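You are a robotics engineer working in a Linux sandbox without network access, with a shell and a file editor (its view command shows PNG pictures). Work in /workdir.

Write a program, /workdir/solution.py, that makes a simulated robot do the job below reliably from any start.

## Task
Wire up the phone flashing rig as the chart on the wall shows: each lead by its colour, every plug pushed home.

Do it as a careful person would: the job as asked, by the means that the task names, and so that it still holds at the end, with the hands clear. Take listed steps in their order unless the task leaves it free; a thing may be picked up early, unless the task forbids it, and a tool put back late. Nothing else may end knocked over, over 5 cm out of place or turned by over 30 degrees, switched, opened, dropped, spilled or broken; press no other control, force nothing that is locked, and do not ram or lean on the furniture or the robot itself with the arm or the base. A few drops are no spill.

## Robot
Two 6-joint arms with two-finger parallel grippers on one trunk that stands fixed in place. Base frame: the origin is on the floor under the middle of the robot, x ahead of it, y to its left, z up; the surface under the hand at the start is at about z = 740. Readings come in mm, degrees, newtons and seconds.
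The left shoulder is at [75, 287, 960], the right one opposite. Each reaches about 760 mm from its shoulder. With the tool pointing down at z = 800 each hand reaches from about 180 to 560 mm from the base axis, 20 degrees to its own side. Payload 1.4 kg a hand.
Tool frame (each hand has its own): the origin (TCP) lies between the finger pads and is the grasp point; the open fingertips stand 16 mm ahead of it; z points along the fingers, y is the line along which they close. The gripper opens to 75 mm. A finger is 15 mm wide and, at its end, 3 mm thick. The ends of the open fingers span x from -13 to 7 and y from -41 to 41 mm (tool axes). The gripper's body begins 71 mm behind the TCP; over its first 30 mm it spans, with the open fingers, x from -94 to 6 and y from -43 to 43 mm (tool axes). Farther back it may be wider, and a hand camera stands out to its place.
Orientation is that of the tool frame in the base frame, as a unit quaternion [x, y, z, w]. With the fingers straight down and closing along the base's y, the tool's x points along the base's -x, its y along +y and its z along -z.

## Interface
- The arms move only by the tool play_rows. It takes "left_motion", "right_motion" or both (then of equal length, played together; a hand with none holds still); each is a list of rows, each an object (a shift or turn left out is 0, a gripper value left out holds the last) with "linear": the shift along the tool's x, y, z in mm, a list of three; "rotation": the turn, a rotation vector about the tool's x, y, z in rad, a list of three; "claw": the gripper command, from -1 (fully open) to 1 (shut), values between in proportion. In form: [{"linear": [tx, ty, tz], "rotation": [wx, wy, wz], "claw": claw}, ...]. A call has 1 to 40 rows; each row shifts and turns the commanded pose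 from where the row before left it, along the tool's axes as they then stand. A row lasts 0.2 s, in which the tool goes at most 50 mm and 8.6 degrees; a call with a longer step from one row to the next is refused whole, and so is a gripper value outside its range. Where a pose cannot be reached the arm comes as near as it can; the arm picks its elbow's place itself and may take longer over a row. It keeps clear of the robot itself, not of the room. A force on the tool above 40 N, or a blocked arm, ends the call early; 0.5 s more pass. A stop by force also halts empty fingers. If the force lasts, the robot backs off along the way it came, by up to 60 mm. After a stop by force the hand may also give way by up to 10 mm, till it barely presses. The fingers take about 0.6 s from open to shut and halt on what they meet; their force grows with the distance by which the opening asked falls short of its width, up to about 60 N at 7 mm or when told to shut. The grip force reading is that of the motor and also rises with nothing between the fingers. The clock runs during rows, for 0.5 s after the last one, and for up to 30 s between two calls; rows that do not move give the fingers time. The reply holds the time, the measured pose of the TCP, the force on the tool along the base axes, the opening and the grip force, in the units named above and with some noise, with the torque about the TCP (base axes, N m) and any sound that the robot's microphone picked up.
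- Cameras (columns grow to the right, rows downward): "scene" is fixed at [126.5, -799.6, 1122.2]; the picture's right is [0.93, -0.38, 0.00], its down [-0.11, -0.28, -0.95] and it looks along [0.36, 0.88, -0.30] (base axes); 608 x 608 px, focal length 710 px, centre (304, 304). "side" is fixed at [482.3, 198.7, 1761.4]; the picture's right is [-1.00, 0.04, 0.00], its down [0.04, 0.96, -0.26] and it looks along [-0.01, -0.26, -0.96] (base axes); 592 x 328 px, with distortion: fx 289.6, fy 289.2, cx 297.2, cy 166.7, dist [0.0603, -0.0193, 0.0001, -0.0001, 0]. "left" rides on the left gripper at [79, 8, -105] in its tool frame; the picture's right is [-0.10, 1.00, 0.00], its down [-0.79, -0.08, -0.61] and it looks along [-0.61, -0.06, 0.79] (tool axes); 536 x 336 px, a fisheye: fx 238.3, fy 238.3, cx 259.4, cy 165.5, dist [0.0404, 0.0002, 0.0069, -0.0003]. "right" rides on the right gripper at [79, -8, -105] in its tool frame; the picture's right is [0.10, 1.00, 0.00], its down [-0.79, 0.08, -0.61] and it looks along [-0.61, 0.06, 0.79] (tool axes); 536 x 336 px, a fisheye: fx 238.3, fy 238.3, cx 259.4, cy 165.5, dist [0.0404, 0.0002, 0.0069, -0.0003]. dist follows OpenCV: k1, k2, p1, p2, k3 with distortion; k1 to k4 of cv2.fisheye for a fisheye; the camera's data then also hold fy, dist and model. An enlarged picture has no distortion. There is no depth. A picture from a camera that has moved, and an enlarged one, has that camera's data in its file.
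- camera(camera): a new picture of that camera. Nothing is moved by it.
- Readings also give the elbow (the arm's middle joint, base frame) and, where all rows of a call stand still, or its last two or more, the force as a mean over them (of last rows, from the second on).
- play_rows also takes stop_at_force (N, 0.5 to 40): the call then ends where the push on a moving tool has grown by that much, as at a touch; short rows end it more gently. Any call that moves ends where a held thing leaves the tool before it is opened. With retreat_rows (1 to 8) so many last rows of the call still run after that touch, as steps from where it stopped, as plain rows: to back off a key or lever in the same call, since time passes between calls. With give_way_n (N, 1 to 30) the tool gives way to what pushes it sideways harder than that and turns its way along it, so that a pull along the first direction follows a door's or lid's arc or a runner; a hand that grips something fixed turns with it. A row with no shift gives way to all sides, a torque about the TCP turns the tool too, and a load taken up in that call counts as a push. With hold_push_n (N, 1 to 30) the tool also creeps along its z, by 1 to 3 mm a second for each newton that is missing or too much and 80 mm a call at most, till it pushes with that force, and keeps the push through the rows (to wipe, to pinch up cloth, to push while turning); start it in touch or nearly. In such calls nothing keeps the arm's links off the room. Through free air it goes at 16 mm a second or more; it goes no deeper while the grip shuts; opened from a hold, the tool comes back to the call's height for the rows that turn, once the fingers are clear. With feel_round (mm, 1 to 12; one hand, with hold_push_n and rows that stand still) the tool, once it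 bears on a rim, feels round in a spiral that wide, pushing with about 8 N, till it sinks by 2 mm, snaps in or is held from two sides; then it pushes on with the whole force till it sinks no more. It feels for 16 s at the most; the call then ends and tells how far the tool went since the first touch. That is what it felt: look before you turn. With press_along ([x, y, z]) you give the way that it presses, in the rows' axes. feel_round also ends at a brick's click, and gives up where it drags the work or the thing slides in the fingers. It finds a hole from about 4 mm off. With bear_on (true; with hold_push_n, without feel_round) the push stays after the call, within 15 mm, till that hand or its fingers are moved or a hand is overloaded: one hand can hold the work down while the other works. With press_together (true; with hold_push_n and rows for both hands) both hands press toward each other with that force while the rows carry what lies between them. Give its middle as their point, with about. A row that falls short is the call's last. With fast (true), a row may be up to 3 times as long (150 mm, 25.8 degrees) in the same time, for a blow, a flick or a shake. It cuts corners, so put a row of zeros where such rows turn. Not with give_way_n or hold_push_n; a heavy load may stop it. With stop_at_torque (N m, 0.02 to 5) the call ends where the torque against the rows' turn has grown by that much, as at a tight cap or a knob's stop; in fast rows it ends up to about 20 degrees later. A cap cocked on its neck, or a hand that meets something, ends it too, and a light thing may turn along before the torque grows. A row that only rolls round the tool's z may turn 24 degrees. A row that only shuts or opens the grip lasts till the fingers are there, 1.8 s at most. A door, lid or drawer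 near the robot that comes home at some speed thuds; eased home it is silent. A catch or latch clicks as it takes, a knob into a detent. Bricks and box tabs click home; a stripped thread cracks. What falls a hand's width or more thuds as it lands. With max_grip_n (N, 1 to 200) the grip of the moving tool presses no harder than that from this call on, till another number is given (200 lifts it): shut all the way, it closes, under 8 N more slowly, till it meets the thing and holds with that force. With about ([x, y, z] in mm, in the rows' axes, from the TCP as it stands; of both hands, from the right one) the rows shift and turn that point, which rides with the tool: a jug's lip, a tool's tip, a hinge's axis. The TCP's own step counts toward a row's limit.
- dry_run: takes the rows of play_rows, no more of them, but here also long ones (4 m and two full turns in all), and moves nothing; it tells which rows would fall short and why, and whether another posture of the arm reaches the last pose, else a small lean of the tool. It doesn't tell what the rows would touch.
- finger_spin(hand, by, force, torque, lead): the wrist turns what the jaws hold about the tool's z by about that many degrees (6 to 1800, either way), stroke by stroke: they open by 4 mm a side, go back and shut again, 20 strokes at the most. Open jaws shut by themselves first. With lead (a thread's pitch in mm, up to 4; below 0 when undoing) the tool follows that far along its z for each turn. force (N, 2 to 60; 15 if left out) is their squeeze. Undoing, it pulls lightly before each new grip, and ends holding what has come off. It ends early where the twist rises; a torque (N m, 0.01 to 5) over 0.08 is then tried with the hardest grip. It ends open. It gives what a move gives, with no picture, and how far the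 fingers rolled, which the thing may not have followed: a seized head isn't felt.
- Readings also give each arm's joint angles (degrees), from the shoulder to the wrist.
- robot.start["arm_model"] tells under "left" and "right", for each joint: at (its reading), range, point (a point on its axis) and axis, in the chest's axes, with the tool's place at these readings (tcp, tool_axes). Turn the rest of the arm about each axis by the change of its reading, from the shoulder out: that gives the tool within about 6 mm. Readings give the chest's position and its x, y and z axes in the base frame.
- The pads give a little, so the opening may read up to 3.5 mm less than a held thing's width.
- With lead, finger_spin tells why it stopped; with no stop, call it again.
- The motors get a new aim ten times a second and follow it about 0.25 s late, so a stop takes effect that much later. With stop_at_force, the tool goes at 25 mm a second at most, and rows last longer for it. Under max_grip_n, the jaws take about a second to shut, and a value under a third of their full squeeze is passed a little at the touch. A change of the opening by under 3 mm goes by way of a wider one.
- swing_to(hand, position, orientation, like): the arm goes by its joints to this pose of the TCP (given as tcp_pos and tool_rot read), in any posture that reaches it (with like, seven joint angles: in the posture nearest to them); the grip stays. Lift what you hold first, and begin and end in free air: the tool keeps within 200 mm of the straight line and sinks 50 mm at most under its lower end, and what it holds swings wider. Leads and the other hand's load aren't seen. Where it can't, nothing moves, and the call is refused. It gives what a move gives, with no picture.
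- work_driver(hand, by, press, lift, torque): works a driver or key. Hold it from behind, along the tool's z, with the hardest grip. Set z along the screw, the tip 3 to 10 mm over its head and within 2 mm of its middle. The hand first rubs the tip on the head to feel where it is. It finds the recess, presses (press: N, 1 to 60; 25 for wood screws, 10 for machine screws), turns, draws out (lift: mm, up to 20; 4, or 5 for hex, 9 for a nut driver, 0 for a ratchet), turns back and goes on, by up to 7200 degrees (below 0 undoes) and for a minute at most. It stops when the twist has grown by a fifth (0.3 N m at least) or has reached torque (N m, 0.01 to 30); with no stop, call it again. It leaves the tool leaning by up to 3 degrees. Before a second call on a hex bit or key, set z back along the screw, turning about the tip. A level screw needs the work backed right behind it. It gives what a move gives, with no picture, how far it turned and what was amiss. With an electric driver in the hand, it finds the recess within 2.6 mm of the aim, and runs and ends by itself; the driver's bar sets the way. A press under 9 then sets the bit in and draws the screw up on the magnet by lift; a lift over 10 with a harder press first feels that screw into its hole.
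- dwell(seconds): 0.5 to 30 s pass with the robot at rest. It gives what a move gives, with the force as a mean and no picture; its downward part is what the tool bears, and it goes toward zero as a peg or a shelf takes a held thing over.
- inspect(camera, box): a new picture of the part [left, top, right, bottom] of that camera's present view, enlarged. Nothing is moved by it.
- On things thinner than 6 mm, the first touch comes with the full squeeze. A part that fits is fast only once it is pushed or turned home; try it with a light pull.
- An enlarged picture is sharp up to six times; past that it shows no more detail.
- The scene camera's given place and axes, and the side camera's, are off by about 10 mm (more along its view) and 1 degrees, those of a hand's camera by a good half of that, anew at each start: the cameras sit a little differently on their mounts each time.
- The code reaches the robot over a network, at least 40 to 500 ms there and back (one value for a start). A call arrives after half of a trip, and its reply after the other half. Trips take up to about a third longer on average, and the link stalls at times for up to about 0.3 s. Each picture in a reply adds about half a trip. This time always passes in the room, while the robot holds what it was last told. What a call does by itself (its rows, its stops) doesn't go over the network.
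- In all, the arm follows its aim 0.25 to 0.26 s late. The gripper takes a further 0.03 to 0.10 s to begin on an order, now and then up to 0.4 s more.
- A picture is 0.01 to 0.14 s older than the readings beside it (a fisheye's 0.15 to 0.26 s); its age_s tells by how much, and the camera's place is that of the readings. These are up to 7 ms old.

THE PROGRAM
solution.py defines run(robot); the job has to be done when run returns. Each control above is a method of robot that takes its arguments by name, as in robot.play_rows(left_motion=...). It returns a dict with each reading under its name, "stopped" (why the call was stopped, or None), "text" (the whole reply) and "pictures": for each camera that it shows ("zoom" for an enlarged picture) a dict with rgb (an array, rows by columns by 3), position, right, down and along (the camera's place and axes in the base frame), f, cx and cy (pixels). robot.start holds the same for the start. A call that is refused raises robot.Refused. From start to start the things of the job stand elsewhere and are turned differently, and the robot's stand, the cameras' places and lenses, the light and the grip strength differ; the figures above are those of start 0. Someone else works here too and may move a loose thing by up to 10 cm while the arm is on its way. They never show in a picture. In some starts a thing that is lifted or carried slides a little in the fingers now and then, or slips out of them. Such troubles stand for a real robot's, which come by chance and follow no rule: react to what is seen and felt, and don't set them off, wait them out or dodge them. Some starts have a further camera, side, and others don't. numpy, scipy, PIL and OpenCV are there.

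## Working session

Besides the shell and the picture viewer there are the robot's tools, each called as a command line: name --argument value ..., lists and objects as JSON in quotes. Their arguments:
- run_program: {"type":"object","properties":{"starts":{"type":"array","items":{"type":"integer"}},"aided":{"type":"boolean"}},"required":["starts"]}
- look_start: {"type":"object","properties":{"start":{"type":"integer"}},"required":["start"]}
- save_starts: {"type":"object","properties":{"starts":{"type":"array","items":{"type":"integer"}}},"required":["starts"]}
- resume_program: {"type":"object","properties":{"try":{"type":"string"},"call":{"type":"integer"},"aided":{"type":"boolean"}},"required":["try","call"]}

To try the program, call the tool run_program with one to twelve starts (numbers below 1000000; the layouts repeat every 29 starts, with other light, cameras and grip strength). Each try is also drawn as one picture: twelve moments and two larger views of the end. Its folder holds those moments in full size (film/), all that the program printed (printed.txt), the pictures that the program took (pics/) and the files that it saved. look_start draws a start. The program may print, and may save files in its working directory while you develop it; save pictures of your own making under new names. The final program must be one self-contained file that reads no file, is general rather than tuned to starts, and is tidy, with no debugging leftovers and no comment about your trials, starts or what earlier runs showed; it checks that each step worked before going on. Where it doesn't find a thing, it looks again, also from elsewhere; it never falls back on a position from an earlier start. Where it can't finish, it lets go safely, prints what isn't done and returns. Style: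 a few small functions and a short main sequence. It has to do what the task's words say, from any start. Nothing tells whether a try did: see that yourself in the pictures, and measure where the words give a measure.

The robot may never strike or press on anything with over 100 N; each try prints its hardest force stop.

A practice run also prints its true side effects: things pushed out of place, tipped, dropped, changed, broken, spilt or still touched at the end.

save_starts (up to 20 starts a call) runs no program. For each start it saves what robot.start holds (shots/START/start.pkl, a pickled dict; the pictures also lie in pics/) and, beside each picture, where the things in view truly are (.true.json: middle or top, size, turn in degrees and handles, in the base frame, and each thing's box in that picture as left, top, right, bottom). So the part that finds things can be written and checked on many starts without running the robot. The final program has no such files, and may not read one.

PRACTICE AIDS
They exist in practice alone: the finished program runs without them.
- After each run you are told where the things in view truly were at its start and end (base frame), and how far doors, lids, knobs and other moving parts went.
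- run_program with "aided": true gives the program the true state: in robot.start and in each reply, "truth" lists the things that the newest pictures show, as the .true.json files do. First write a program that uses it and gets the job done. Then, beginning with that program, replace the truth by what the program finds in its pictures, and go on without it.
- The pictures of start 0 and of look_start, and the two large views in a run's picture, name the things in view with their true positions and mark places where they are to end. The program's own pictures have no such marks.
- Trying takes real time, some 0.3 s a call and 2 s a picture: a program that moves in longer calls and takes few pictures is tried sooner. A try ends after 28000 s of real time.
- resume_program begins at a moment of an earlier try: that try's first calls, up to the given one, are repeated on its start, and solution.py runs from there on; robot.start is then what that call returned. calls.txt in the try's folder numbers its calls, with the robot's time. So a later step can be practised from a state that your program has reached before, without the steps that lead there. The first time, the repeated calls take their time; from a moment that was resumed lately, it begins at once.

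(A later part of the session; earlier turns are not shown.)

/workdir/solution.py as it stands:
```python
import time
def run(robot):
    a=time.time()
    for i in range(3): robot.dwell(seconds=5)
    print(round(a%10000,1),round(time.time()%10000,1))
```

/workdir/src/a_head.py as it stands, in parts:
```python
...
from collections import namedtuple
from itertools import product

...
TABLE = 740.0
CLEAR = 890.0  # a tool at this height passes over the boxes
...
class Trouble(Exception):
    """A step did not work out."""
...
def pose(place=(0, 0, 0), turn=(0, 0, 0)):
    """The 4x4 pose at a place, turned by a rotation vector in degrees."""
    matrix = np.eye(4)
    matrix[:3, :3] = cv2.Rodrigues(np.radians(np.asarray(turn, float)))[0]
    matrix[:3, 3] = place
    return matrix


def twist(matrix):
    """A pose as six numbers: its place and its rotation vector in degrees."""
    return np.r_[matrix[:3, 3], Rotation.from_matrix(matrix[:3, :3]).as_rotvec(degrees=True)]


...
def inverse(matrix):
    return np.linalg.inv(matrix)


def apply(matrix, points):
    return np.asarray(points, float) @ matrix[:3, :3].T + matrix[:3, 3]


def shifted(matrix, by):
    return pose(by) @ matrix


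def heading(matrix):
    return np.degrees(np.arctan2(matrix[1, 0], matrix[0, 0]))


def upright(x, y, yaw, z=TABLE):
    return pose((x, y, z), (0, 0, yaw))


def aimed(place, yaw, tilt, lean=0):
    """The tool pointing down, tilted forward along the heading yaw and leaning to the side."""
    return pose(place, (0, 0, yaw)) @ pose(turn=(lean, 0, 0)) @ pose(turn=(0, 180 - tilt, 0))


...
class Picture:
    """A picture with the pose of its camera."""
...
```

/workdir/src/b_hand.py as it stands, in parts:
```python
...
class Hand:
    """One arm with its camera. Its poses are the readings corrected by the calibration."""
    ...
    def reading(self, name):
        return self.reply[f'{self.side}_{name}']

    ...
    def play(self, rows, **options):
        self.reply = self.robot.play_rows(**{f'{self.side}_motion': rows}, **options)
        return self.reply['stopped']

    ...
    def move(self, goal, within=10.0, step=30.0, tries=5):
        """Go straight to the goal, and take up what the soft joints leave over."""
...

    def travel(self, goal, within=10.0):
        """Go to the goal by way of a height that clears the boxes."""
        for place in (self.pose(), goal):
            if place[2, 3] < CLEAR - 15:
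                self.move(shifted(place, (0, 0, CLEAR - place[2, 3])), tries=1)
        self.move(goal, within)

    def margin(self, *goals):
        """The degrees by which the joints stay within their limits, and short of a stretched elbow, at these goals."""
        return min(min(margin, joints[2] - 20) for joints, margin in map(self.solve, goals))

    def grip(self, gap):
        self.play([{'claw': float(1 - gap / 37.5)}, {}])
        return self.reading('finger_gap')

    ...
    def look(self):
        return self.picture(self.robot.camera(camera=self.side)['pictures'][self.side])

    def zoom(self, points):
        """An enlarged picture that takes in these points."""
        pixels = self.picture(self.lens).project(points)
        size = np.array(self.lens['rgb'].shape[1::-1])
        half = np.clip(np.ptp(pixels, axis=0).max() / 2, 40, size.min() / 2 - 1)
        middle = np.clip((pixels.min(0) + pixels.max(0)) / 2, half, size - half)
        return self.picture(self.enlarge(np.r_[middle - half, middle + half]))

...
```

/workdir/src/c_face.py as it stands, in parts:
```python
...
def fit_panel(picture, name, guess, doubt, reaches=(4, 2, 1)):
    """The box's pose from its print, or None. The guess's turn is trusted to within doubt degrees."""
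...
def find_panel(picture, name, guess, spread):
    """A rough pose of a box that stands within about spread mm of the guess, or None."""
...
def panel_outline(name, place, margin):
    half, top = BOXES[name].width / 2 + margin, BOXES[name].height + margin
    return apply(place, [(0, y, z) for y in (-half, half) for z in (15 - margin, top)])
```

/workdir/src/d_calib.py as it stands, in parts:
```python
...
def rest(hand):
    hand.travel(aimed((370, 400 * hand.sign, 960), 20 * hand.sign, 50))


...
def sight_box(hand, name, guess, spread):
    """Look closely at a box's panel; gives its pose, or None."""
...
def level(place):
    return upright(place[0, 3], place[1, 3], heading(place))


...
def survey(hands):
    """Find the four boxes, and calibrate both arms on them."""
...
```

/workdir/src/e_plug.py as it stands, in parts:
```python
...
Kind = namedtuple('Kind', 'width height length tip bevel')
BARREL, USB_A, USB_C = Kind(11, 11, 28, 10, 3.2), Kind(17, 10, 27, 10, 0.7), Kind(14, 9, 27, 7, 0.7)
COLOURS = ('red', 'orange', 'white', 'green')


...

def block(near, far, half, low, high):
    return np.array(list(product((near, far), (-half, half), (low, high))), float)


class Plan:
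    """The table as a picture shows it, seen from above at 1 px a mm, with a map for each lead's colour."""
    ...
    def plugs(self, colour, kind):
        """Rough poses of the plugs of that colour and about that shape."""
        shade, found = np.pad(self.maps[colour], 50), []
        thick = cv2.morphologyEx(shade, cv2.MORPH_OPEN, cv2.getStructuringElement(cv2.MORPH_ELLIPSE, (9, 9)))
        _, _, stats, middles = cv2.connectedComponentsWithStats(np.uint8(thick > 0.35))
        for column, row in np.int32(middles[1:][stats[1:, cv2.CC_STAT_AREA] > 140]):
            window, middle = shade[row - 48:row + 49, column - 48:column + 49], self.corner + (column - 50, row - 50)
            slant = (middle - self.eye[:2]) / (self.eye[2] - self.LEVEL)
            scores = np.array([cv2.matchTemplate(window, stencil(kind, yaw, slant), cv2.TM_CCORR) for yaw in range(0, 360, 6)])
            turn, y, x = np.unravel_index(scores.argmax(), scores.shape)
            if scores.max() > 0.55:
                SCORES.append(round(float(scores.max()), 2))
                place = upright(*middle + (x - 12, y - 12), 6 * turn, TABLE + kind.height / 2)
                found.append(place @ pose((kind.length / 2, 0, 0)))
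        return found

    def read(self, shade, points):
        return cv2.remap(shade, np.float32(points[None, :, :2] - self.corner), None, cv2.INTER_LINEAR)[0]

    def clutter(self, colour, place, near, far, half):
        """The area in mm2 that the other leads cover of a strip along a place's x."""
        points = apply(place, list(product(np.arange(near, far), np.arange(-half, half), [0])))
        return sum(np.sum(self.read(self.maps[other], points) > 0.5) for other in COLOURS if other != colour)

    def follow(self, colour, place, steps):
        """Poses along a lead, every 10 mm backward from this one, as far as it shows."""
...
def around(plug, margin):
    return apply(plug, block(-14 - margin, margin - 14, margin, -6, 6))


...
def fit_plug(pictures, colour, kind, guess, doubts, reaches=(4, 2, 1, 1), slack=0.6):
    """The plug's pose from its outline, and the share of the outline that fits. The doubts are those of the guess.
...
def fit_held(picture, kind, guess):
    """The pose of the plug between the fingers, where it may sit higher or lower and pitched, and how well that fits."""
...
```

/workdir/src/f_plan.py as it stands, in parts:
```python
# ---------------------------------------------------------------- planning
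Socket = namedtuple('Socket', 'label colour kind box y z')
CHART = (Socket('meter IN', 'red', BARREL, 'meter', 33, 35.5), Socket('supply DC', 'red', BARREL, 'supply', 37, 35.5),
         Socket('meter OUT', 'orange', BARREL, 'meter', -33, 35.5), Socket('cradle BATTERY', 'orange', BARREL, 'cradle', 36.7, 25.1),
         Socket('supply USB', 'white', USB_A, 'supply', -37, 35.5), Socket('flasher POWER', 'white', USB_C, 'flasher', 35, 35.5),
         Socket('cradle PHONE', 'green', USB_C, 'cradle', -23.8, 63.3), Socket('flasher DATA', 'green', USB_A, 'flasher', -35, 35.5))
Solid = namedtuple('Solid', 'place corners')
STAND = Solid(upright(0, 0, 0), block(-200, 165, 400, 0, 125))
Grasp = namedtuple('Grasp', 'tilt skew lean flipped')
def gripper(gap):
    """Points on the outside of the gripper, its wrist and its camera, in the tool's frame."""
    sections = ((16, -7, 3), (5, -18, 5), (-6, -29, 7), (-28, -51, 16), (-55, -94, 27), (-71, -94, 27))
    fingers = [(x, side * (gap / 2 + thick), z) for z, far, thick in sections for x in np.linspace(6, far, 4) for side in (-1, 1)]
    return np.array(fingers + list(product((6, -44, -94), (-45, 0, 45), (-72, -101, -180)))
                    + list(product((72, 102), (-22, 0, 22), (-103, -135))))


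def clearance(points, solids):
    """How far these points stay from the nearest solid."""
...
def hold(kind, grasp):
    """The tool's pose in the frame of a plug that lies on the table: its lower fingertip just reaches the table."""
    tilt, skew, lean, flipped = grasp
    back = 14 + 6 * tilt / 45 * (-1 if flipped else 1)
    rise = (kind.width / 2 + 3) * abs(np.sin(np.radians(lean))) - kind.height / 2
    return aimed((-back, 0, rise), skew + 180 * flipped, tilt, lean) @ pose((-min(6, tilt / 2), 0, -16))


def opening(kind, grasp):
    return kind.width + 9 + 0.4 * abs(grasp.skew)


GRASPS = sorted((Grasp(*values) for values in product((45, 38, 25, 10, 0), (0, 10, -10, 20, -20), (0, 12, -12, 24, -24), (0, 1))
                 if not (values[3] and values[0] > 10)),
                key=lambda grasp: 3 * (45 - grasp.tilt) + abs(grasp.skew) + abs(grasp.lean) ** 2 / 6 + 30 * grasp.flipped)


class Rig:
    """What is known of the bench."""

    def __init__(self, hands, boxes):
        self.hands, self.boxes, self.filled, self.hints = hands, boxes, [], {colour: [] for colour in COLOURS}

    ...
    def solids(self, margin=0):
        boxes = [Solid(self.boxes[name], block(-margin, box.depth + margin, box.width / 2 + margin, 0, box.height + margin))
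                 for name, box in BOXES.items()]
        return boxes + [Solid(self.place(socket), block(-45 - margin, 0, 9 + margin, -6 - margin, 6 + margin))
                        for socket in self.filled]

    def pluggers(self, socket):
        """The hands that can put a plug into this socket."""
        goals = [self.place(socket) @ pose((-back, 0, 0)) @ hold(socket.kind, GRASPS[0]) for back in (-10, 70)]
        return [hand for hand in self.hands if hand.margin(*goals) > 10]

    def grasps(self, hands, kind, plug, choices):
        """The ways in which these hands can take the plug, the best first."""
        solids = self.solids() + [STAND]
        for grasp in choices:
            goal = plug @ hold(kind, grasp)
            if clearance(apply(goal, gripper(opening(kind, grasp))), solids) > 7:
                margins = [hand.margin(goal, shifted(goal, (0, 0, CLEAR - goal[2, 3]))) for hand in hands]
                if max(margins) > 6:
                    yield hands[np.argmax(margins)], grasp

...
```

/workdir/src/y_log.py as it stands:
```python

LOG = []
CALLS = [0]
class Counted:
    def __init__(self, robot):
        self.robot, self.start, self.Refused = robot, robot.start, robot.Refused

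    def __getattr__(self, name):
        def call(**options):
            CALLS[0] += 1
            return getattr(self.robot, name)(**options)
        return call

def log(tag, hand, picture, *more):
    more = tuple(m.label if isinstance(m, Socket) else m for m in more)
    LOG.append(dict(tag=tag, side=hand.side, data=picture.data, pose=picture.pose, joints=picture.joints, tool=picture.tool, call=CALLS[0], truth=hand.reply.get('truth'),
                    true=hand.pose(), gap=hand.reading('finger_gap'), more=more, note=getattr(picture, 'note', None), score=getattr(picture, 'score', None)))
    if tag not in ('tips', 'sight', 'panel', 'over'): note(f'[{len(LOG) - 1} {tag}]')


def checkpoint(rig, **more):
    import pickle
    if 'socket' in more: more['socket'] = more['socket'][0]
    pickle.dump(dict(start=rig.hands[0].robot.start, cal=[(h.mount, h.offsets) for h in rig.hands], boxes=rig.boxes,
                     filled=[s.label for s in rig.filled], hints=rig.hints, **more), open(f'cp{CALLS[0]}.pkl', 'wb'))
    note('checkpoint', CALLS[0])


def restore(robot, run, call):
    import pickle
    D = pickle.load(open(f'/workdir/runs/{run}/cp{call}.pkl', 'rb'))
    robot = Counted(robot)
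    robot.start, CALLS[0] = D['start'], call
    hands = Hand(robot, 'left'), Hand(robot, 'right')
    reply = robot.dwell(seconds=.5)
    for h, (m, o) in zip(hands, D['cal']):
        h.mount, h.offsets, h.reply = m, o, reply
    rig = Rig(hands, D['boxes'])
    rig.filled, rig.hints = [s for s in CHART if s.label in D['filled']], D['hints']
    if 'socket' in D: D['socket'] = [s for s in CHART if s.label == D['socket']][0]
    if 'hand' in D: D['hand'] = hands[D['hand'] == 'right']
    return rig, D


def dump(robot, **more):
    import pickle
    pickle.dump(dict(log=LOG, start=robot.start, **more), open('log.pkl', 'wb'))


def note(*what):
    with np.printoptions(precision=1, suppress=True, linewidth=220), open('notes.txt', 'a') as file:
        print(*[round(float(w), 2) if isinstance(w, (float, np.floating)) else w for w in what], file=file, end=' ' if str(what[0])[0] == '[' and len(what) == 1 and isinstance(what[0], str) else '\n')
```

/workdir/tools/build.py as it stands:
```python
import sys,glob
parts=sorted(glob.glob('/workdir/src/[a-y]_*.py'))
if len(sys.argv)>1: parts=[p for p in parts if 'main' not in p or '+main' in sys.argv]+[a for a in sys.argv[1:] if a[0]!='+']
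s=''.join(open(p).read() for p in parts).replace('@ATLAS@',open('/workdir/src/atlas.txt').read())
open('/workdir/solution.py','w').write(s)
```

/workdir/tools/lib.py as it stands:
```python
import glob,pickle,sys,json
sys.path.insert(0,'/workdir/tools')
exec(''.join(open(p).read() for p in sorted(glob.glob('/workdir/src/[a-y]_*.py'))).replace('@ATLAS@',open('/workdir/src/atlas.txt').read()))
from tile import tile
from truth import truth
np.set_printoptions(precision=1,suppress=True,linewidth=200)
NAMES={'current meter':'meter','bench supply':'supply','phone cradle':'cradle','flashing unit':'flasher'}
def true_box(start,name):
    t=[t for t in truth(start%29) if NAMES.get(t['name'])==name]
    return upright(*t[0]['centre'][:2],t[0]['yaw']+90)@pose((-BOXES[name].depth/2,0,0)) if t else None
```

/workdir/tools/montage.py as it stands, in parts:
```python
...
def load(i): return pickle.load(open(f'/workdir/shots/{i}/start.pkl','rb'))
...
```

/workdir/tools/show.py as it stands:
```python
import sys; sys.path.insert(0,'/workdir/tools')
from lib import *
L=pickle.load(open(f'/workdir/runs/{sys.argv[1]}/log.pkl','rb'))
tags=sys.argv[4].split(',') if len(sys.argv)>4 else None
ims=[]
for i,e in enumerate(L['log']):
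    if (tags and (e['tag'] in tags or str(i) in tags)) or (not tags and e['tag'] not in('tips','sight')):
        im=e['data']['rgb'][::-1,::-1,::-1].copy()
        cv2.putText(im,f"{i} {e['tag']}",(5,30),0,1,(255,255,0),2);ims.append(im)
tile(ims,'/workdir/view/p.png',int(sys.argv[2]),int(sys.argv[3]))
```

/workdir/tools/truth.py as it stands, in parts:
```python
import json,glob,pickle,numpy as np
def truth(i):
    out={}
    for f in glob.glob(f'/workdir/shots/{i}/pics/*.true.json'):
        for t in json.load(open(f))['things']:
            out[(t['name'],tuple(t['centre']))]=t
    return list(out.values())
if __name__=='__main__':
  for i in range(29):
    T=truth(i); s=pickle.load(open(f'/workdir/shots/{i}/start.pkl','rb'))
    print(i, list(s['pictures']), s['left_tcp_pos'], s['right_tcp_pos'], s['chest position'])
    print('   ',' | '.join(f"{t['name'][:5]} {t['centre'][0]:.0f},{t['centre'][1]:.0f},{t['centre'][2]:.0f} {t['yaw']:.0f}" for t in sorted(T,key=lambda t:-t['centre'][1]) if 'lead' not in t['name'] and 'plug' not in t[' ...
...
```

View /workdir/view/p.png

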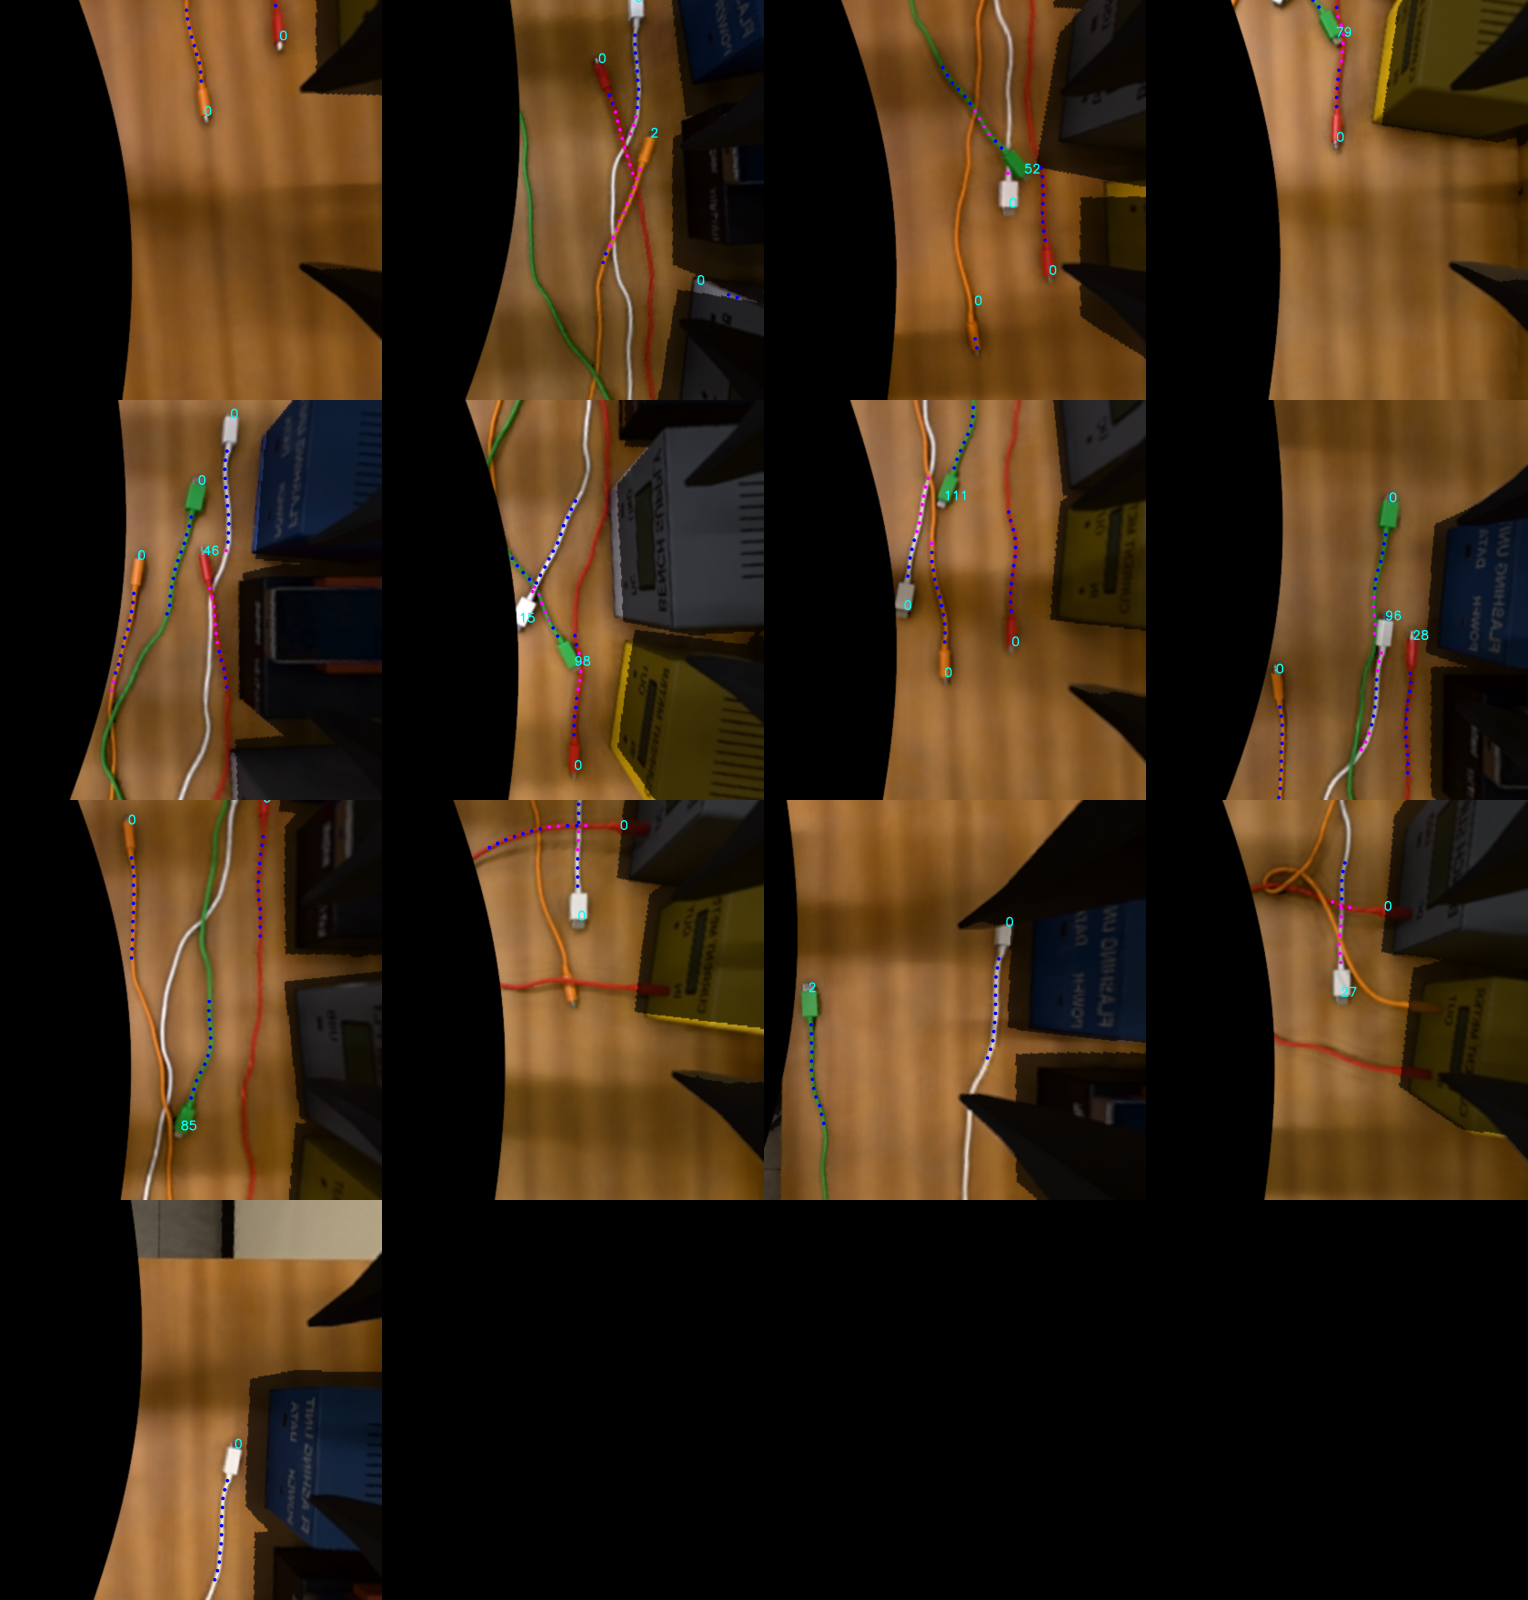

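```bash
cd /workdir && python3 - <<'E'
import re
p='src/e_plug.py'; s=open(p).read()
s=s.replace("BARREL, USB_A, USB_C = Kind(11, 11, 28, 10, 3.2), Kind(17, 10, 27, 10, 0.7), Kind(14, 9, 27, 7, 0.7)\n",
"BARREL, USB_A, USB_C = Kind(11, 11, 28, 10, 3.2), Kind(17, 10, 27, 10, 0.7), Kind(14, 9, 27, 7, 0.7)\nLEAD = Kind(4.5, 4.5, 0, 0, 0)\n")
s=s.replace("""        shade, found = np.pad(self.maps[colour], 50), []
        thick = cv2.morphologyEx(shade, cv2.MORPH_OPEN, cv2.getStructuringElement(cv2.MORPH_ELLIPSE, (9, 9)))
""","""        bridged = cv2.morphologyEx(self.maps[colour], cv2.MORPH_CLOSE, disc(11))
        shade, found = np.pad(np.where(cv2.dilate(self.others(colour), disc(3)) > 0.4, bridged, self.maps[colour]), 50), []
        thick = cv2.morphologyEx(shade, cv2.MORPH_OPEN, disc(9))
""")
s=s.replace("""    def read(self, shade, points):
        return cv2.remap(shade, np.float32(points[None, :, :2] - self.corner), None, cv2.INTER_LINEAR)[0]
""","""    def others(self, colour):
        return np.max([self.maps[other] for other in COLOURS if other != colour], axis=0)

    def read(self, shade, points):
        return cv2.remap(np.float32(shade), np.float32(points[None, :, :2] - self.corner), None, cv2.INTER_LINEAR)[0]

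    def shows(self, plug):
        return self.read(self.seen, around(plug, 25)).all()
""")
s=s.replace("return sum(np.sum(self.read(self.maps[other], points) > 0.5) for other in COLOURS if other != colour)","return np.sum(self.read(self.others(colour), points) > 0.5)")
s=s.replace("def block(near","def disc(size):\n    return cv2.getStructuringElement(cv2.MORPH_ELLIPSE, (size, size))\n\n\ndef block(near")
open(p,'w').write(s)

p='src/f_plan.py'; s=open(p).read()
a=s.index("Socket = namedtuple"); b=s.index("Solid = namedtuple")
s=s[:a]+'''Socket = namedtuple('Socket', 'label colour kind box y z')
# The wall chart. A lead's outer socket comes first, so that its loose end is drawn in and not pushed off the table.
CHART = (Socket('meter IN', 'red', BARREL, 'meter', 33, 35.5), Socket('supply DC', 'red', BARREL, 'supply', 37, 35.5),
         Socket('flasher POWER', 'white', USB_C, 'flasher', 35, 35.5), Socket('supply USB', 'white', USB_A, 'supply', -37, 35.5),
         Socket('meter OUT', 'orange', BARREL, 'meter', -33, 35.5), Socket('cradle BATTERY', 'orange', BARREL, 'cradle', 36.7, 25.1),
         Socket('flasher DATA', 'green', USB_A, 'flasher', -35, 35.5), Socket('cradle PHONE', 'green', USB_C, 'cradle', -23.8, 63.3))
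'''+s[b:]
s=s.replace('''30 * grasp.flipped)
''','''30 * grasp.flipped)
PLUGGING_GRASPS = [grasp for grasp in GRASPS if grasp.tilt >= 38 and abs(grasp.lean) < 20]


def partner(socket):
    """The socket for the other end of the same lead."""
    return CHART[CHART.index(socket) ^ 1]
''')
s=s.replace('''    def grasps(self, hands, kind, plug, choices):''','''    def grasps(self, hands, kind, plug, choices, room=7):''').replace("solids) > 7:","solids) > room:").replace("if max(margins) > 6:","if max(margins, default=0) > room - 1:")
open(p,'w').write(s)
E
cat > src/g_find.py <<'E'

# ---------------------------------------------------------------- finding a plug on the table
LOOKOUTS = list(product((430, 300), (380, 190, 0, -190, -380)))


def look_down(rig, socket, x, y):
    """Look at the table from above this place, and note the plugs that lie there."""
    goal = aimed((np.clip(x, 270, 440), np.clip(y, -420, 420), 930), 0, 0)
    able = [hand for hand in rig.pluggers(socket) if hand.margin(goal) > 15] or rig.hands
    hand = rig.call(max(able, key=lambda hand: hand.sign * y))
    hand.travel(goal)
    if hand.reading('finger_gap') < 70:
        hand.grip(75)
    picture = hand.look()
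    plan, seen = Plan(picture, rig.solids(6), (400, picture.pose[1, 3]), (220, 220)), {}
    for colour in COLOURS:
        seen[colour] = plan.plugs(colour, BARREL if colour in ('red', 'orange') else USB_C)
        rig.hints[colour] = seen[colour] + [hint for hint in rig.hints[colour] if not plan.shows(hint)
                                            and all(distance(hint, plug) > 50 for plug in seen[colour])]
    log('over', hand, picture, seen)
    return hand, plan, seen[socket.colour]


def flat(plug):
    return upright(plug[0, 3], plug[1, 3], heading(plug), plug[2, 3])


def examine(rig, hand, socket, rough):
    """Look closely at a plug: its pose if it fits the socket, else None."""
    picture = hand.zoom(around(rough, 45))
    plan, fits = Plan(picture, rig.solids(3), rough[:, 3], (70, 70)), []
    kinds = {end.kind for end in (socket, partner(socket)) if end not in rig.filled}
    for kind in kinds:
        for plug in plan.plugs(socket.colour, kind):
            if distance(plug, rough) < 40:
                plug, share = fit_plug([picture], socket.colour, kind, plug, (4, 4, 2, 2, 2, 8), slack=0.6 if len(kinds) == 1 else 0.1)
                fits.append((share, kind, plug))
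    share, kind, plug = max(fits, key=lambda fit: fit[0], default=(0, None, None))
    log('examine', hand, picture, socket, plug)
    note('examine', hand.side, [(round(float(f[0]), 2), f[1].width) for f in fits], None if plug is None else twist(plug))
    return flat(plug) if share > 0.3 and kind == socket.kind else None


def find_plug(rig, socket):
    """A loose plug for the socket and the plan round it: looked for where one was last seen, then all over the table.
    Of two like plugs the socket gets the one on its own side, so that the lead is not wound round the others."""
    own, far = rig.place(socket)[1, 3], rig.place(partner(socket))[1, 3]
    side, choosy = np.sign(own - far), socket.kind == BARREL and partner(socket) not in rig.filled

    def likely(plugs):
        return [plug for plug in sorted(plugs, key=lambda plug: -side * plug[1, 3])
                if not choosy or side * (plug[1, 3] - (own + far) / 2) > -60]
    lookouts, tried = sorted(LOOKOUTS, key=lambda spot: abs(spot[1] - own - 150 * side) - spot[0] / 10), []
    while lookouts:
        hints = [hint for hint in likely(rig.hints[socket.colour]) if all(distance(hint, other) > 30 for other in tried)]
        tried += hints[:1]
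        hand, plan, seen = look_down(rig, socket, *(hints[0][:2, 3] if hints else lookouts.pop(0)))
        for rough in likely(seen):
            plug = examine(rig, hand, socket, rough) if distance(rough, hand.pose(), 2) < 170 else None
            if plug is not None:
                return plug, plan
    raise Trouble('its plug was not found')
E
cat > src/h_take.py <<'E'


# ---------------------------------------------------------------- taking a plug

def squared(held):
    """A plug's pose in the tool's frame once the shutting fingers have centred it and turned it square to them."""
    along, across = held[:3, 0] * (1, 0, 1), (0, np.sign(held[1, 1]), 0)
    along /= np.linalg.norm(along)
    return np.r_[np.c_[along, across, np.cross(along, across), apply(held, (-17, 0, 0)) * (1, 0, 1) + 17 * along], [[0, 0, 0, 1]]]


def holds(hand, kind):
    return -3.6 < hand.reading('finger_gap') - kind.width < 0.5


def crowded(plan, colour, kind, place):
    """Whether another lead lies where the fingers would come down."""
    return plan.clutter(colour, place, -28, -8, kind.width / 2 + 7) > 25


def sight_plug(rig, hand, socket, plug, tool):
    """Come down over the plug, and see from two heights where it lies."""
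    hand.travel(shifted(plug @ tool, (0, 0, 70)), 5)
    high = hand.zoom(around(plug, 40))
    log('high', hand, high, socket, plug)
    seen = Plan(high, rig.solids(), plug[:, 3], (70, 70)).plugs(socket.colour, socket.kind)
    seen = min(seen, key=lambda other: distance(other, plug), default=None)
    if seen is None or np.abs(twist(inverse(plug) @ seen)).max() > 25:
        raise Trouble('the plug no longer shows where it lay')
    found, eye = apply(inverse(plug), [seen[:3, 3], high.pose[:3, 3]])
    guess = plug @ pose(found - (found - eye) * np.clip(found[0], -14, 6) / (found - eye)[0])
    hand.move(shifted(guess @ tool, (0, 0, 24)), 2)
    low = hand.zoom(around(guess, 24))
    log('low', hand, low, socket, guess)
    fitted, share = fit_plug([high, low], socket.colour, socket.kind, guess, (2.5, 6, 5, 3, 3, 4), (5, 3, 2, 1))
    note('found', found, 'guess', twist(guess)[:3], 'fit', twist(fitted), share)
    return flat(fitted) if share > 0.35 else guess


def pinch(hand, kind, goal):
    """Lower the fingertips onto the table, and shut them on what lies there."""
    hand.move(shifted(goal, (0, 0, 14)), 1.2)
    for height in (7, 1, -4):
        hand.move(shifted(goal, (0, 0, height)), tries=1)
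    note('down', twist(inverse(goal) @ hand.pose()), hand.reading('force'))
    log('down', hand, hand.zoom(apply(hand.pose(), block(-30, 30, 30, 10, 10))))
    hand.play([{'claw': 1}, {}, {}])
    note('gap', hand.reading('finger_gap'), kind.width)
    if not holds(hand, kind):
        let_go(hand)
        raise Trouble('the fingers did not shut on it as they should')
    hand.move(shifted(hand.pose(), (0, 0, 40)), tries=1)


def let_go(hand):
    hand.grip(min(75, hand.reading('finger_gap') + 14))
    hand.move(shifted(hand.pose(), (0, 0, 50)), tries=1)


def set_down(hand, goal):
    hand.move(shifted(goal, (0, 0, 30)), 4, tries=3)
    hand.move(shifted(goal, (0, 0, 10)), tries=1)
    hand.move(goal, 3, tries=2)
    let_go(hand)


def free_spots(rig, socket, plug, plan):
    """Bare places on the table from which the plug is easy to take, the nearest first."""
    anchor, hands, steps = rig.place(partner(socket)), rig.pluggers(socket), range(-120, 121, 20)
    for x, y, turn in sorted(product(steps, steps, (0, 25, -25, 50, -50)), key=np.linalg.norm):
        spot = shifted(plug, (x, y, 0)) @ pose(turn=(0, 0, turn))
        if (np.hypot(x, y) > 25 and spot[0, 3] > 260 and plan.shows(spot)
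                and rig.boxes['flasher'][1, 3] - 90 < spot[1, 3] < rig.boxes['meter'][1, 3] + 150
                and (partner(socket) not in rig.filled or distance(spot, anchor) < max(400, distance(plug, anchor)))
                and clearance(around(spot, 20), rig.solids()) > 25 and plan.clutter(socket.colour, spot, -40, 10, 22) < 10
                and any(rig.grasps(hands, socket.kind, spot, PLUGGING_GRASPS[:3], 15))):
            yield spot


def relay(rig, socket, plug, plan, skip):
    """Move an awkwardly lying plug to a free spot, held by its body or its lead. So many holds are skipped."""
    rear = upright(*apply(plug, (-socket.kind.length, 0, 0))[:2], heading(plug), TABLE + LEAD.height / 2)
    places = [(socket.kind, plug)] + [(LEAD, place) for place in plan.follow(socket.colour, rear, 12)]
    spots = list(islice(free_spots(rig, socket, plug, plan), 12))
    for kind, place in places[skip:]:
        if crowded(plan, socket.colour, kind._replace(width=kind.width + 6), place):
            continue
        for (hand, grasp), spot in product(islice(rig.grasps(rig.hands, kind, place, GRASPS, 12), 3), spots):
            start = place @ hold(kind, grasp)
            end = spot @ inverse(plug) @ start
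            if hand.margin(end) > 8 and clearance(apply(end, gripper(30)), rig.solids() + [STAND]) > 12:
                note('relay', hand.side, kind.width, twist(inverse(plug) @ place), grasp, 'to', twist(spot))
                rig.call(hand).grip(opening(kind, grasp) + 6)
                hand.travel(shifted(start, (0, 0, 40)), 4)
                pinch(hand, kind, start)
                set_down(hand, end)
                rig.hints[socket.colour].append(spot)
                return True
    note('no relay', len(places), len(spots))
    return False


def reach_plug(rig, socket, failures):
    """The plug for this socket with a hand and a grasp for it. One that lies awkwardly is moved first."""
    for relays in range(3):
        plug, plan = find_plug(rig, socket)
        way = next(rig.grasps(rig.pluggers(socket), socket.kind, plug, PLUGGING_GRASPS), None)
        awkward = way is None or (not relays and (failures >= 2 or crowded(plan, socket.colour, socket.kind, plug)))
        note('way', way and (way[0].side, tuple(way[1])), 'clutter', plan.clutter(socket.colour, plug, -28, -8, socket.kind.width / 2 + 7))
        if not (awkward and relay(rig, socket, plug, plan, failures % 4 * 2)):
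            break
    if way is None or awkward and relays:
        raise Trouble('its plug lies out of reach')
    return plug, *way
E
cat > src/i_insert.py <<'E'


# ---------------------------------------------------------------- plugging in

def resight(rig, hand, name, reaches):
    """Update a box's pose from a new picture of its panel; tells whether the panel showed."""
    picture = hand.zoom(panel_outline(name, rig.boxes[name], 5))
    place = fit_panel(picture, name, rig.boxes[name], 2, reaches)
    log('panel', hand, picture, name, place)
    note('panel', None if place is None else twist(inverse(rig.boxes[name]) @ place), getattr(picture, 'note', 0))
    if place is not None:
        rig.boxes[name] = place
    return place is not None


def track_box(rig, hand, name):
    """Make sure from a safe height where the box stands, as someone may have moved it."""
    if not resight(rig, hand, name, (12, 4, 2)):
        rough = find_panel(hand.look(), name, level(rig.boxes[name]), 110)
        place = None if rough is None else sight_box(hand, name, level(rough), 36)
        note('refound', None if place is None else twist(inverse(rig.boxes[name]) @ place))
        if place is not None:
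            rig.boxes[name] = level(place)


def check_hold(hand, kind, held):
    """The plug's pose in the tool's frame, as the camera now shows it."""
    if not holds(hand, kind):
        raise Trouble('the plug slipped')
    plug = hand.pose() @ held
    picture = hand.zoom(around(plug, 20))
    seen, score = fit_held(picture, kind, plug)
    change, tip = inverse(plug) @ seen, np.array([kind.tip, 0, 0])
    log('held', hand, picture, tuple(kind), held, change)
    note('held', twist(change), score)
    if score < 0.45:
        return held
    return held @ (change if abs(twist(change)[4]) > 6 else pose(apply(change, tip) - tip))


def bear(hand, way, force):
    """Push along this way with that force, or pull where it is negative; gives how far the hand went, and whether it snapped."""
    start, snapped = hand.pose()[:3, 3], False
    for _ in range(5):
        missing = force + np.dot(hand.reading('force'), way)
        if abs(missing) < 1.2 or (hand.pose()[:3, 3] - start) @ way < -8:
            break
        hand.play([{'linear': (way @ hand.pose()[:3, :3] * np.clip(missing, -12, 12)).tolist()}] * 2 + [{}])
        snapped |= 'snap' in str(hand.reply.get('heard'))
    note('bear', force, hand.reading('force'), (hand.pose()[:3, 3] - start) @ way, snapped)
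    return (hand.pose()[:3, 3] - start) @ way, snapped


def push_home(rig, hand, socket):
    """Feel the plug into the socket that lies before its tip; tells whether it is home and fast."""
    way = rig.place(socket)[:3, 0]
    stopped = hand.play([{}] * 5, hold_push_n=10, feel_round=3, press_along=(way @ hand.pose()[:3, :3]).tolist())
    snapped, sank = 'snap' in str(hand.reply.get('heard')), 'sank' in str(stopped)
    note('felt', hand.reading('force'), hand.reply.get('heard'), str(stopped)[30:70], [line[-20:] for line in hand.reply['text'].splitlines() if 'first touch' in line])
    if not snapped:
        snapped = bear(hand, way, 17)[1]
        bear(hand, way, 0)
    fast = bear(hand, way, -4)[0] > -5
    bear(hand, way, 0)
    return fast and (snapped or sank)


def insert(rig, hand, socket, held):
    """Carry the held plug to its socket and plug it in. It is aimed a little upward, as the wrist gives under the push."""
    def goal(gap):
        return rig.place(socket) @ pose((-gap, 0, 0), (0, -2.5, 0)) @ pose((-socket.kind.tip, 0, 0)) @ inverse(held)

    def state(what):
        note(what, twist(inverse(rig.place(socket)) @ hand.pose() @ held), hand.reading('force'), hand.reading('finger_gap'))
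    inward = (goal(120) - hand.pose())[:2, 3]
    hand.move(shifted(hand.pose(), (*inward * min(1, 60 / np.linalg.norm(inward)), CLEAR - hand.pose()[2, 3])), tries=1)
    state('lifted')
    hand.move(shifted(goal(45), (0, 0, CLEAR - goal(45)[2, 3])), tries=2)
    state('above')
    log('above', hand, hand.look())
    track_box(rig, hand, socket.box)
    hand.travel(goal(40), 4)
    for _ in range(3):
        hand.move(goal(28), 2)
        sighted = resight(rig, hand, socket.box, (8, 3, 1))
        held = check_hold(hand, socket.kind, held)
        if not 32 < np.degrees(np.arcsin(held[2, 0])) < 62:
            raise Trouble('the plug has turned in the fingers')
        hand.move(goal(16), tries=1)
        hand.move(goal(10), 1, tries=2)
        if not (resight(rig, hand, socket.box, (3, 1)) or sighted):
            raise Trouble('the socket cannot be seen')
        checkpoint(rig, hand=hand.side, socket=tuple(socket), held=held)
        for gap in (7, 5, 3, 1.5):
            hand.move(goal(gap), tries=1)
        state('near')
        home = push_home(rig, hand, socket)
        state('after')
        if home:
            hand.grip(socket.kind.width + 12)
            hand.move(shifted(hand.pose(), rig.place(socket)[:3, :3] @ (-15, 0, 50)), tries=1)
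            return
        log('failed', hand, hand.zoom(around(hand.pose() @ held, 25)), socket, held)
    hand.move(goal(28), 5)
    raise Trouble('the plug would not go home')


def connect(rig, socket, failures):
    """Fetch the socket's plug and plug it in; if that fails, lay it back on the table."""
    plug, hand, grasp = reach_plug(rig, socket, failures)
    tool = hold(socket.kind, grasp)
    rig.call(hand).grip(opening(socket.kind, grasp))
    source = sight_plug(rig, hand, socket, plug, tool) @ tool
    pinch(hand, socket.kind, source)
    try:
        insert(rig, hand, socket, squared(inverse(tool)))
    except Trouble as trouble:
        note('trouble in insert', trouble, hand.reading('finger_gap'), hand.reading('force'))
        log('trouble', hand, hand.look())
        if hand.reading('finger_gap') > 1:
            hand.move(shifted(hand.pose(), (-15, 0, 0)), tries=1)
            hand.travel(shifted(source, (0, 0, 40)))
            set_down(hand, source)
        raise
    rig.filled.append(socket)


def seen_seated(rig, socket):
    """The pose of the plug in this socket, in the socket's frame, or None if none shows there."""
    hand = rig.call(rig.pluggers(socket)[0])
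    for yaw in (0, 22, -22):
        view = rig.place(socket) @ aimed((-35, 0, 75), yaw, 35)
        hand.travel(view, 6)
        if hand.reading('finger_gap') < 70:
            hand.grip(75)
        if resight(rig, hand, socket.box, (12, 4, 2, 1)):
            place = rig.place(socket)
            picture = hand.zoom(around(place, 24))
            plug, share = fit_plug([picture], socket.colour, socket.kind, place, (6, 0.5, 0.5, 1, 2, 2), (5, 3, 1, 1), 0.3)
            log('seat', hand, picture, socket, place)
            note('seat', socket.label, twist(inverse(place) @ plug), share)
            if share > 0.35:
                return inverse(place) @ plug
    return None
E
cat > src/x_main.py <<'E'


# ---------------------------------------------------------------- the job

def free_hands(hands):
    """Open both hands and take them clear of the work."""
    for hand in hands:
        for step in (lambda: hand.grip(min(75, hand.reading('finger_gap') + 14)), lambda: rest(hand)):
            try:
                step()
            except Trouble as trouble:
                print(trouble)


def wire(rig):
    """Fill the sockets, look them all over, and do again what is amiss."""
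    failures = dict.fromkeys(CHART, 0)
    for _ in range(3):
        for socket, _ in product(CHART, range(3)):
            if socket not in rig.filled:
                note('=====', socket.label, rig.hands[0].robot.clock()); checkpoint(rig)
                try:
                    connect(rig, socket, failures[socket])
                except Trouble as trouble:
                    note('TROUBLE', trouble)
                    failures[socket] += 1
                    free_hands(rig.hands)
        note('===== check', rig.hands[0].robot.clock()); checkpoint(rig)
        rig.filled = [socket for socket in sorted(rig.filled, key=lambda socket: rig.place(socket)[1, 3]) if seen_seated(rig, socket) is not None]
        if len(rig.filled) == len(CHART):
            return


def run(robot):
    robot = Counted(robot)
    hands, rig = (Hand(robot, 'left'), Hand(robot, 'right')), None
    try:
        rig = Rig(hands, survey(hands))
        wire(rig)
    except (Trouble, robot.Refused, TimeoutError) as trouble:
        print(f'Stopped: {trouble}')
    finally:
        robot.limit = 1e9
        dump(robot, cal=[(h.mount, h.offsets) for h in hands])
    free_hands(hands)
    missing = [f'{socket.colour} lead to {socket.label}' for socket in CHART if rig is None or socket not in rig.filled]
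    print(f'Not done: {", ".join(missing)}.' if missing else 'All four leads are plugged in as the chart shows.')
E
python3 - <<'E'
p='/workdir/src/a_head.py'; s=open(p).read()
s=s.replace("from itertools import product","from itertools import islice, product")
s=s.replace("def heading(matrix)","def distance(one, other, axes=3):\n    return np.linalg.norm(one[:axes, 3] - other[:axes, 3])\n\n\ndef heading(matrix)")
open(p,'w').write(s)
p='/workdir/src/y_log.py'; s=open(p).read()
s=s.replace('''        self.robot, self.start, self.Refused = robot, robot.start, robot.Refused
''','''        self.robot, self.start, self.Refused, self.t, self.limit = robot, robot.start, robot.Refused, 0, 1150

    def clock(self):
        import time
        return f't={self.t} real={time.time() - T0:.0f} cpu={time.process_time():.0f}'
''').replace('''            return getattr(self.robot, name)(**options)
''','''            if self.t > self.limit: raise TimeoutError('dev time limit')
            reply = getattr(self.robot, name)(**options)
            self.t = reply.get('t', self.t)
            if reply.get('stopped') and 'sank' not in reply['stopped']: note('STOP', CALLS[0], reply['stopped'])
            if reply.get('heard') and 'feel_round' not in options: note('HEARD', CALLS[0], reply['heard'])
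            return reply
''').replace("LOG = []","import time\nT0 = time.time()\nLOG = []")
s=s.replace("    note('checkpoint', CALLS[0])","    note(f'[cp{CALLS[0]}]')")
open(p,'w').write(s)
p='/workdir/src/b_hand.py'; s=open(p).read()
s=s.replace('''                return

    def travel''','''                return
            if np.linalg.norm(self.reading('force')) > 22:
                raise Trouble(f'the {self.side} hand is held back')

    def travel''')
open(p,'w').write(s)
E
python3 tools/build.py && python3 -m pyflakes solution.py; python3 /tmp/t2.py; df -h /workdir | tail -1; du -sh runs/014_start20; free -g | head -2
```

```text
/dev/vda        252G  2.4G   79G   3% /
179M	runs/014_start20
               total        used        free      shared  buff/cache   available
Mem:               3           0           3           0           0           3
python3.13: No module named pyflakes
```

```bash
cd /workdir && ls runs/014_start20 | tr '\n' ' '; ls runs/014_start20/pics | sed -n '1,16p;200,206p' | tr '\n' ' '; du -sh runs/014_start20/pics; sed -n '5,9p' runs/014_start20/calls.txt | cut -c1-200; python3 - <<'E'
import pickle
L=pickle.load(open('runs/014_start20/log.pkl','rb'))
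print([(e['call'],e['tag']) for e in L['log'][:8]], L['log'][0]['data'].keys(), L['log'][0]['data']['rgb'].shape)
E
```

```text
calls.txt cp108.pkl cp117.pkl cp150.pkl cp159.pkl cp202.pkl cp211.pkl cp248.pkl cp257.pkl cp295.pkl cp304.pkl cp335.pkl cp344.pkl cp382.pkl cp391.pkl cp67.pkl film film.png log.pkl notes.txt pics printed.txt solution.py 000_left.json 000_left.png 000_right.json 000_right.png 000_scene.json 000_scene.png 000_side.json 000_side.png 002_zoom.json 002_zoom.png 004_zoom.json 004_zoom.png 007_zoom.json 007_zoom.png 009_zoom.json 009_zoom.png 332_zoom.png 339_zoom.json 339_zoom.png 342_zoom.json 342_zoom.png 346_right.json 346_right.png 38M	runs/014_start20/pics
5 7.8 s play_rows
6 8.0 s inspect
7 9.5 s play_rows
8 9.7 s inspect
9 12.6 s play_rows
[(2, 'tips'), (4, 'tips'), (6, 'tips'), (8, 'tips'), (12, 'sight'), (14, 'sight'), (16, 'sight'), (18, 'sight')] dict_keys(['position', 'right', 'down', 'along', 'f', 'cx', 'cy', 'age_s', 'rgb']) (536, 536, 3)
```

```bash
cd /workdir && python3 - <<'E'
p='src/y_log.py'; s=open(p).read()
s=s.replace("data=picture.data, pose","data=dict(picture.data, rgb=cv2.imencode('.jpg', picture.rgb[..., ::-1], [cv2.IMWRITE_JPEG_QUALITY, 98, cv2.IMWRITE_JPEG_SAMPLING_FACTOR, cv2.IMWRITE_JPEG_SAMPLING_FACTOR_444])[1]), pose")
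s=s.replace("pickle.dump(dict(start=rig.hands[0].robot.start, cal","pickle.dump(dict(cal")
s=s.replace("robot.start, CALLS[0] = D['start'], call","robot.start, CALLS[0] = pickle.load(open(f'/workdir/runs/{run}/log.pkl', 'rb'))['start'], call")
open(p,'w').write(s)
E
cat >> tools/lib.py <<'E'

def load(run):
    run=[r for r in sorted(glob.glob('/workdir/runs/*')) if r.endswith(run) or r.endswith(run.replace('_','_start'))][-1]
    L=pickle.load(open(f'{run}/log.pkl','rb'))
    for e in L['log']:
        if e['data']['rgb'].ndim<3: e['data']['rgb']=cv2.imdecode(e['data']['rgb'],1)[...,::-1].copy()
    return L
E
sed -i "s|^L=pickle.load.*|L=load(sys.argv[1])|" tools/show.py
python3 tools/build.py && python3 - <<'E'
import sys; sys.path.insert(0,'/workdir/tools')
from lib import *
import time
# offline dry test of planning code on a logged plan
L=load('010_26'); st=26
class R: start=L['start']
hands=Hand(R,'left'),Hand(R,'right')
for h,(m,o) in zip(hands,L['cal']): h.mount,h.offsets=m,o
rig=Rig(hands,L['boxes'])
for e in [e for e in L['log'] if e['tag']=='over']:
    pic=Picture(e['data'],e['pose']); t=time.time()
    plan=Plan(pic,rig.solids(6),(400,pic.pose[1,3]),(220,220))
    for s in CHART[::2]:
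        for plug in plan.plugs(s.colour,s.kind):
            t=time.time(); sp=list(islice(free_spots(rig,s,plug,plan),12))
            print(s.colour,twist(plug),crowded(plan,s.colour,s.kind,plug),len(sp),sp and twist(sp[0]),round(time.time()-t,2))
E
```

```text
red [472.  431.9 745.5   0.    0.   90. ] False 12 [452.  411.9 745.5   0.    0.   90. ] 0.48
white [353.6 392.4 744.5   0.    0.   96. ] False 12 [413.6 352.4 744.5   0.    0.   96. ] 3.13
orange [398.  465.9 745.5   0.    0.   90. ] False 12 [378.  445.9 745.5   0.    0.   90. ] 0.55
green [397.8 271.8 745.    0.    0.  108. ] True 8 [437.8 231.8 745.    0.    0.   83. ] 7.7
red [489.  -85.2 745.5  -0.   -0.  -90. ] False 12 [409.  -65.2 745.5  -0.   -0.  -90. ] 0.8
orange [340.5 -61.1 745.5  -0.   -0.  -96. ] False 12 [360.5 -41.1 745.5  -0.   -0.  -96. ] 0.33
green [398.8 275.7 745.    0.    0.  108. ] True 12 [418.8 255.7 745.    0.    0.   83. ] 4.05
green [ 465.4 -240.   745.     0.     0.   -84. ] False 12 [ 445.4 -220.   745.     0.     0.   -59. ] 1.09
red [493.5 -94.  745.5   0.    0.  -84. ] True 12 [413.5 -94.  745.5   0.    0.  -84. ] 0.95
white [ 463.4 -115.5  744.5    0.     0.   -84. ] True 12 [ 423.4 -115.5  744.5    0.     0.   -84. ] 0.85
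orange [342.5 -57.  745.5  -0.   -0.  -96. ] False 12 [362.5 -37.  745.5  -0.   -0.  -96. ] 0.38
green [ 467.4 -245.5  745.     0.     0.   -84. ] False 12 [ 447.4 -225.5  745.     0.     0.   -59. ] 1.11
```

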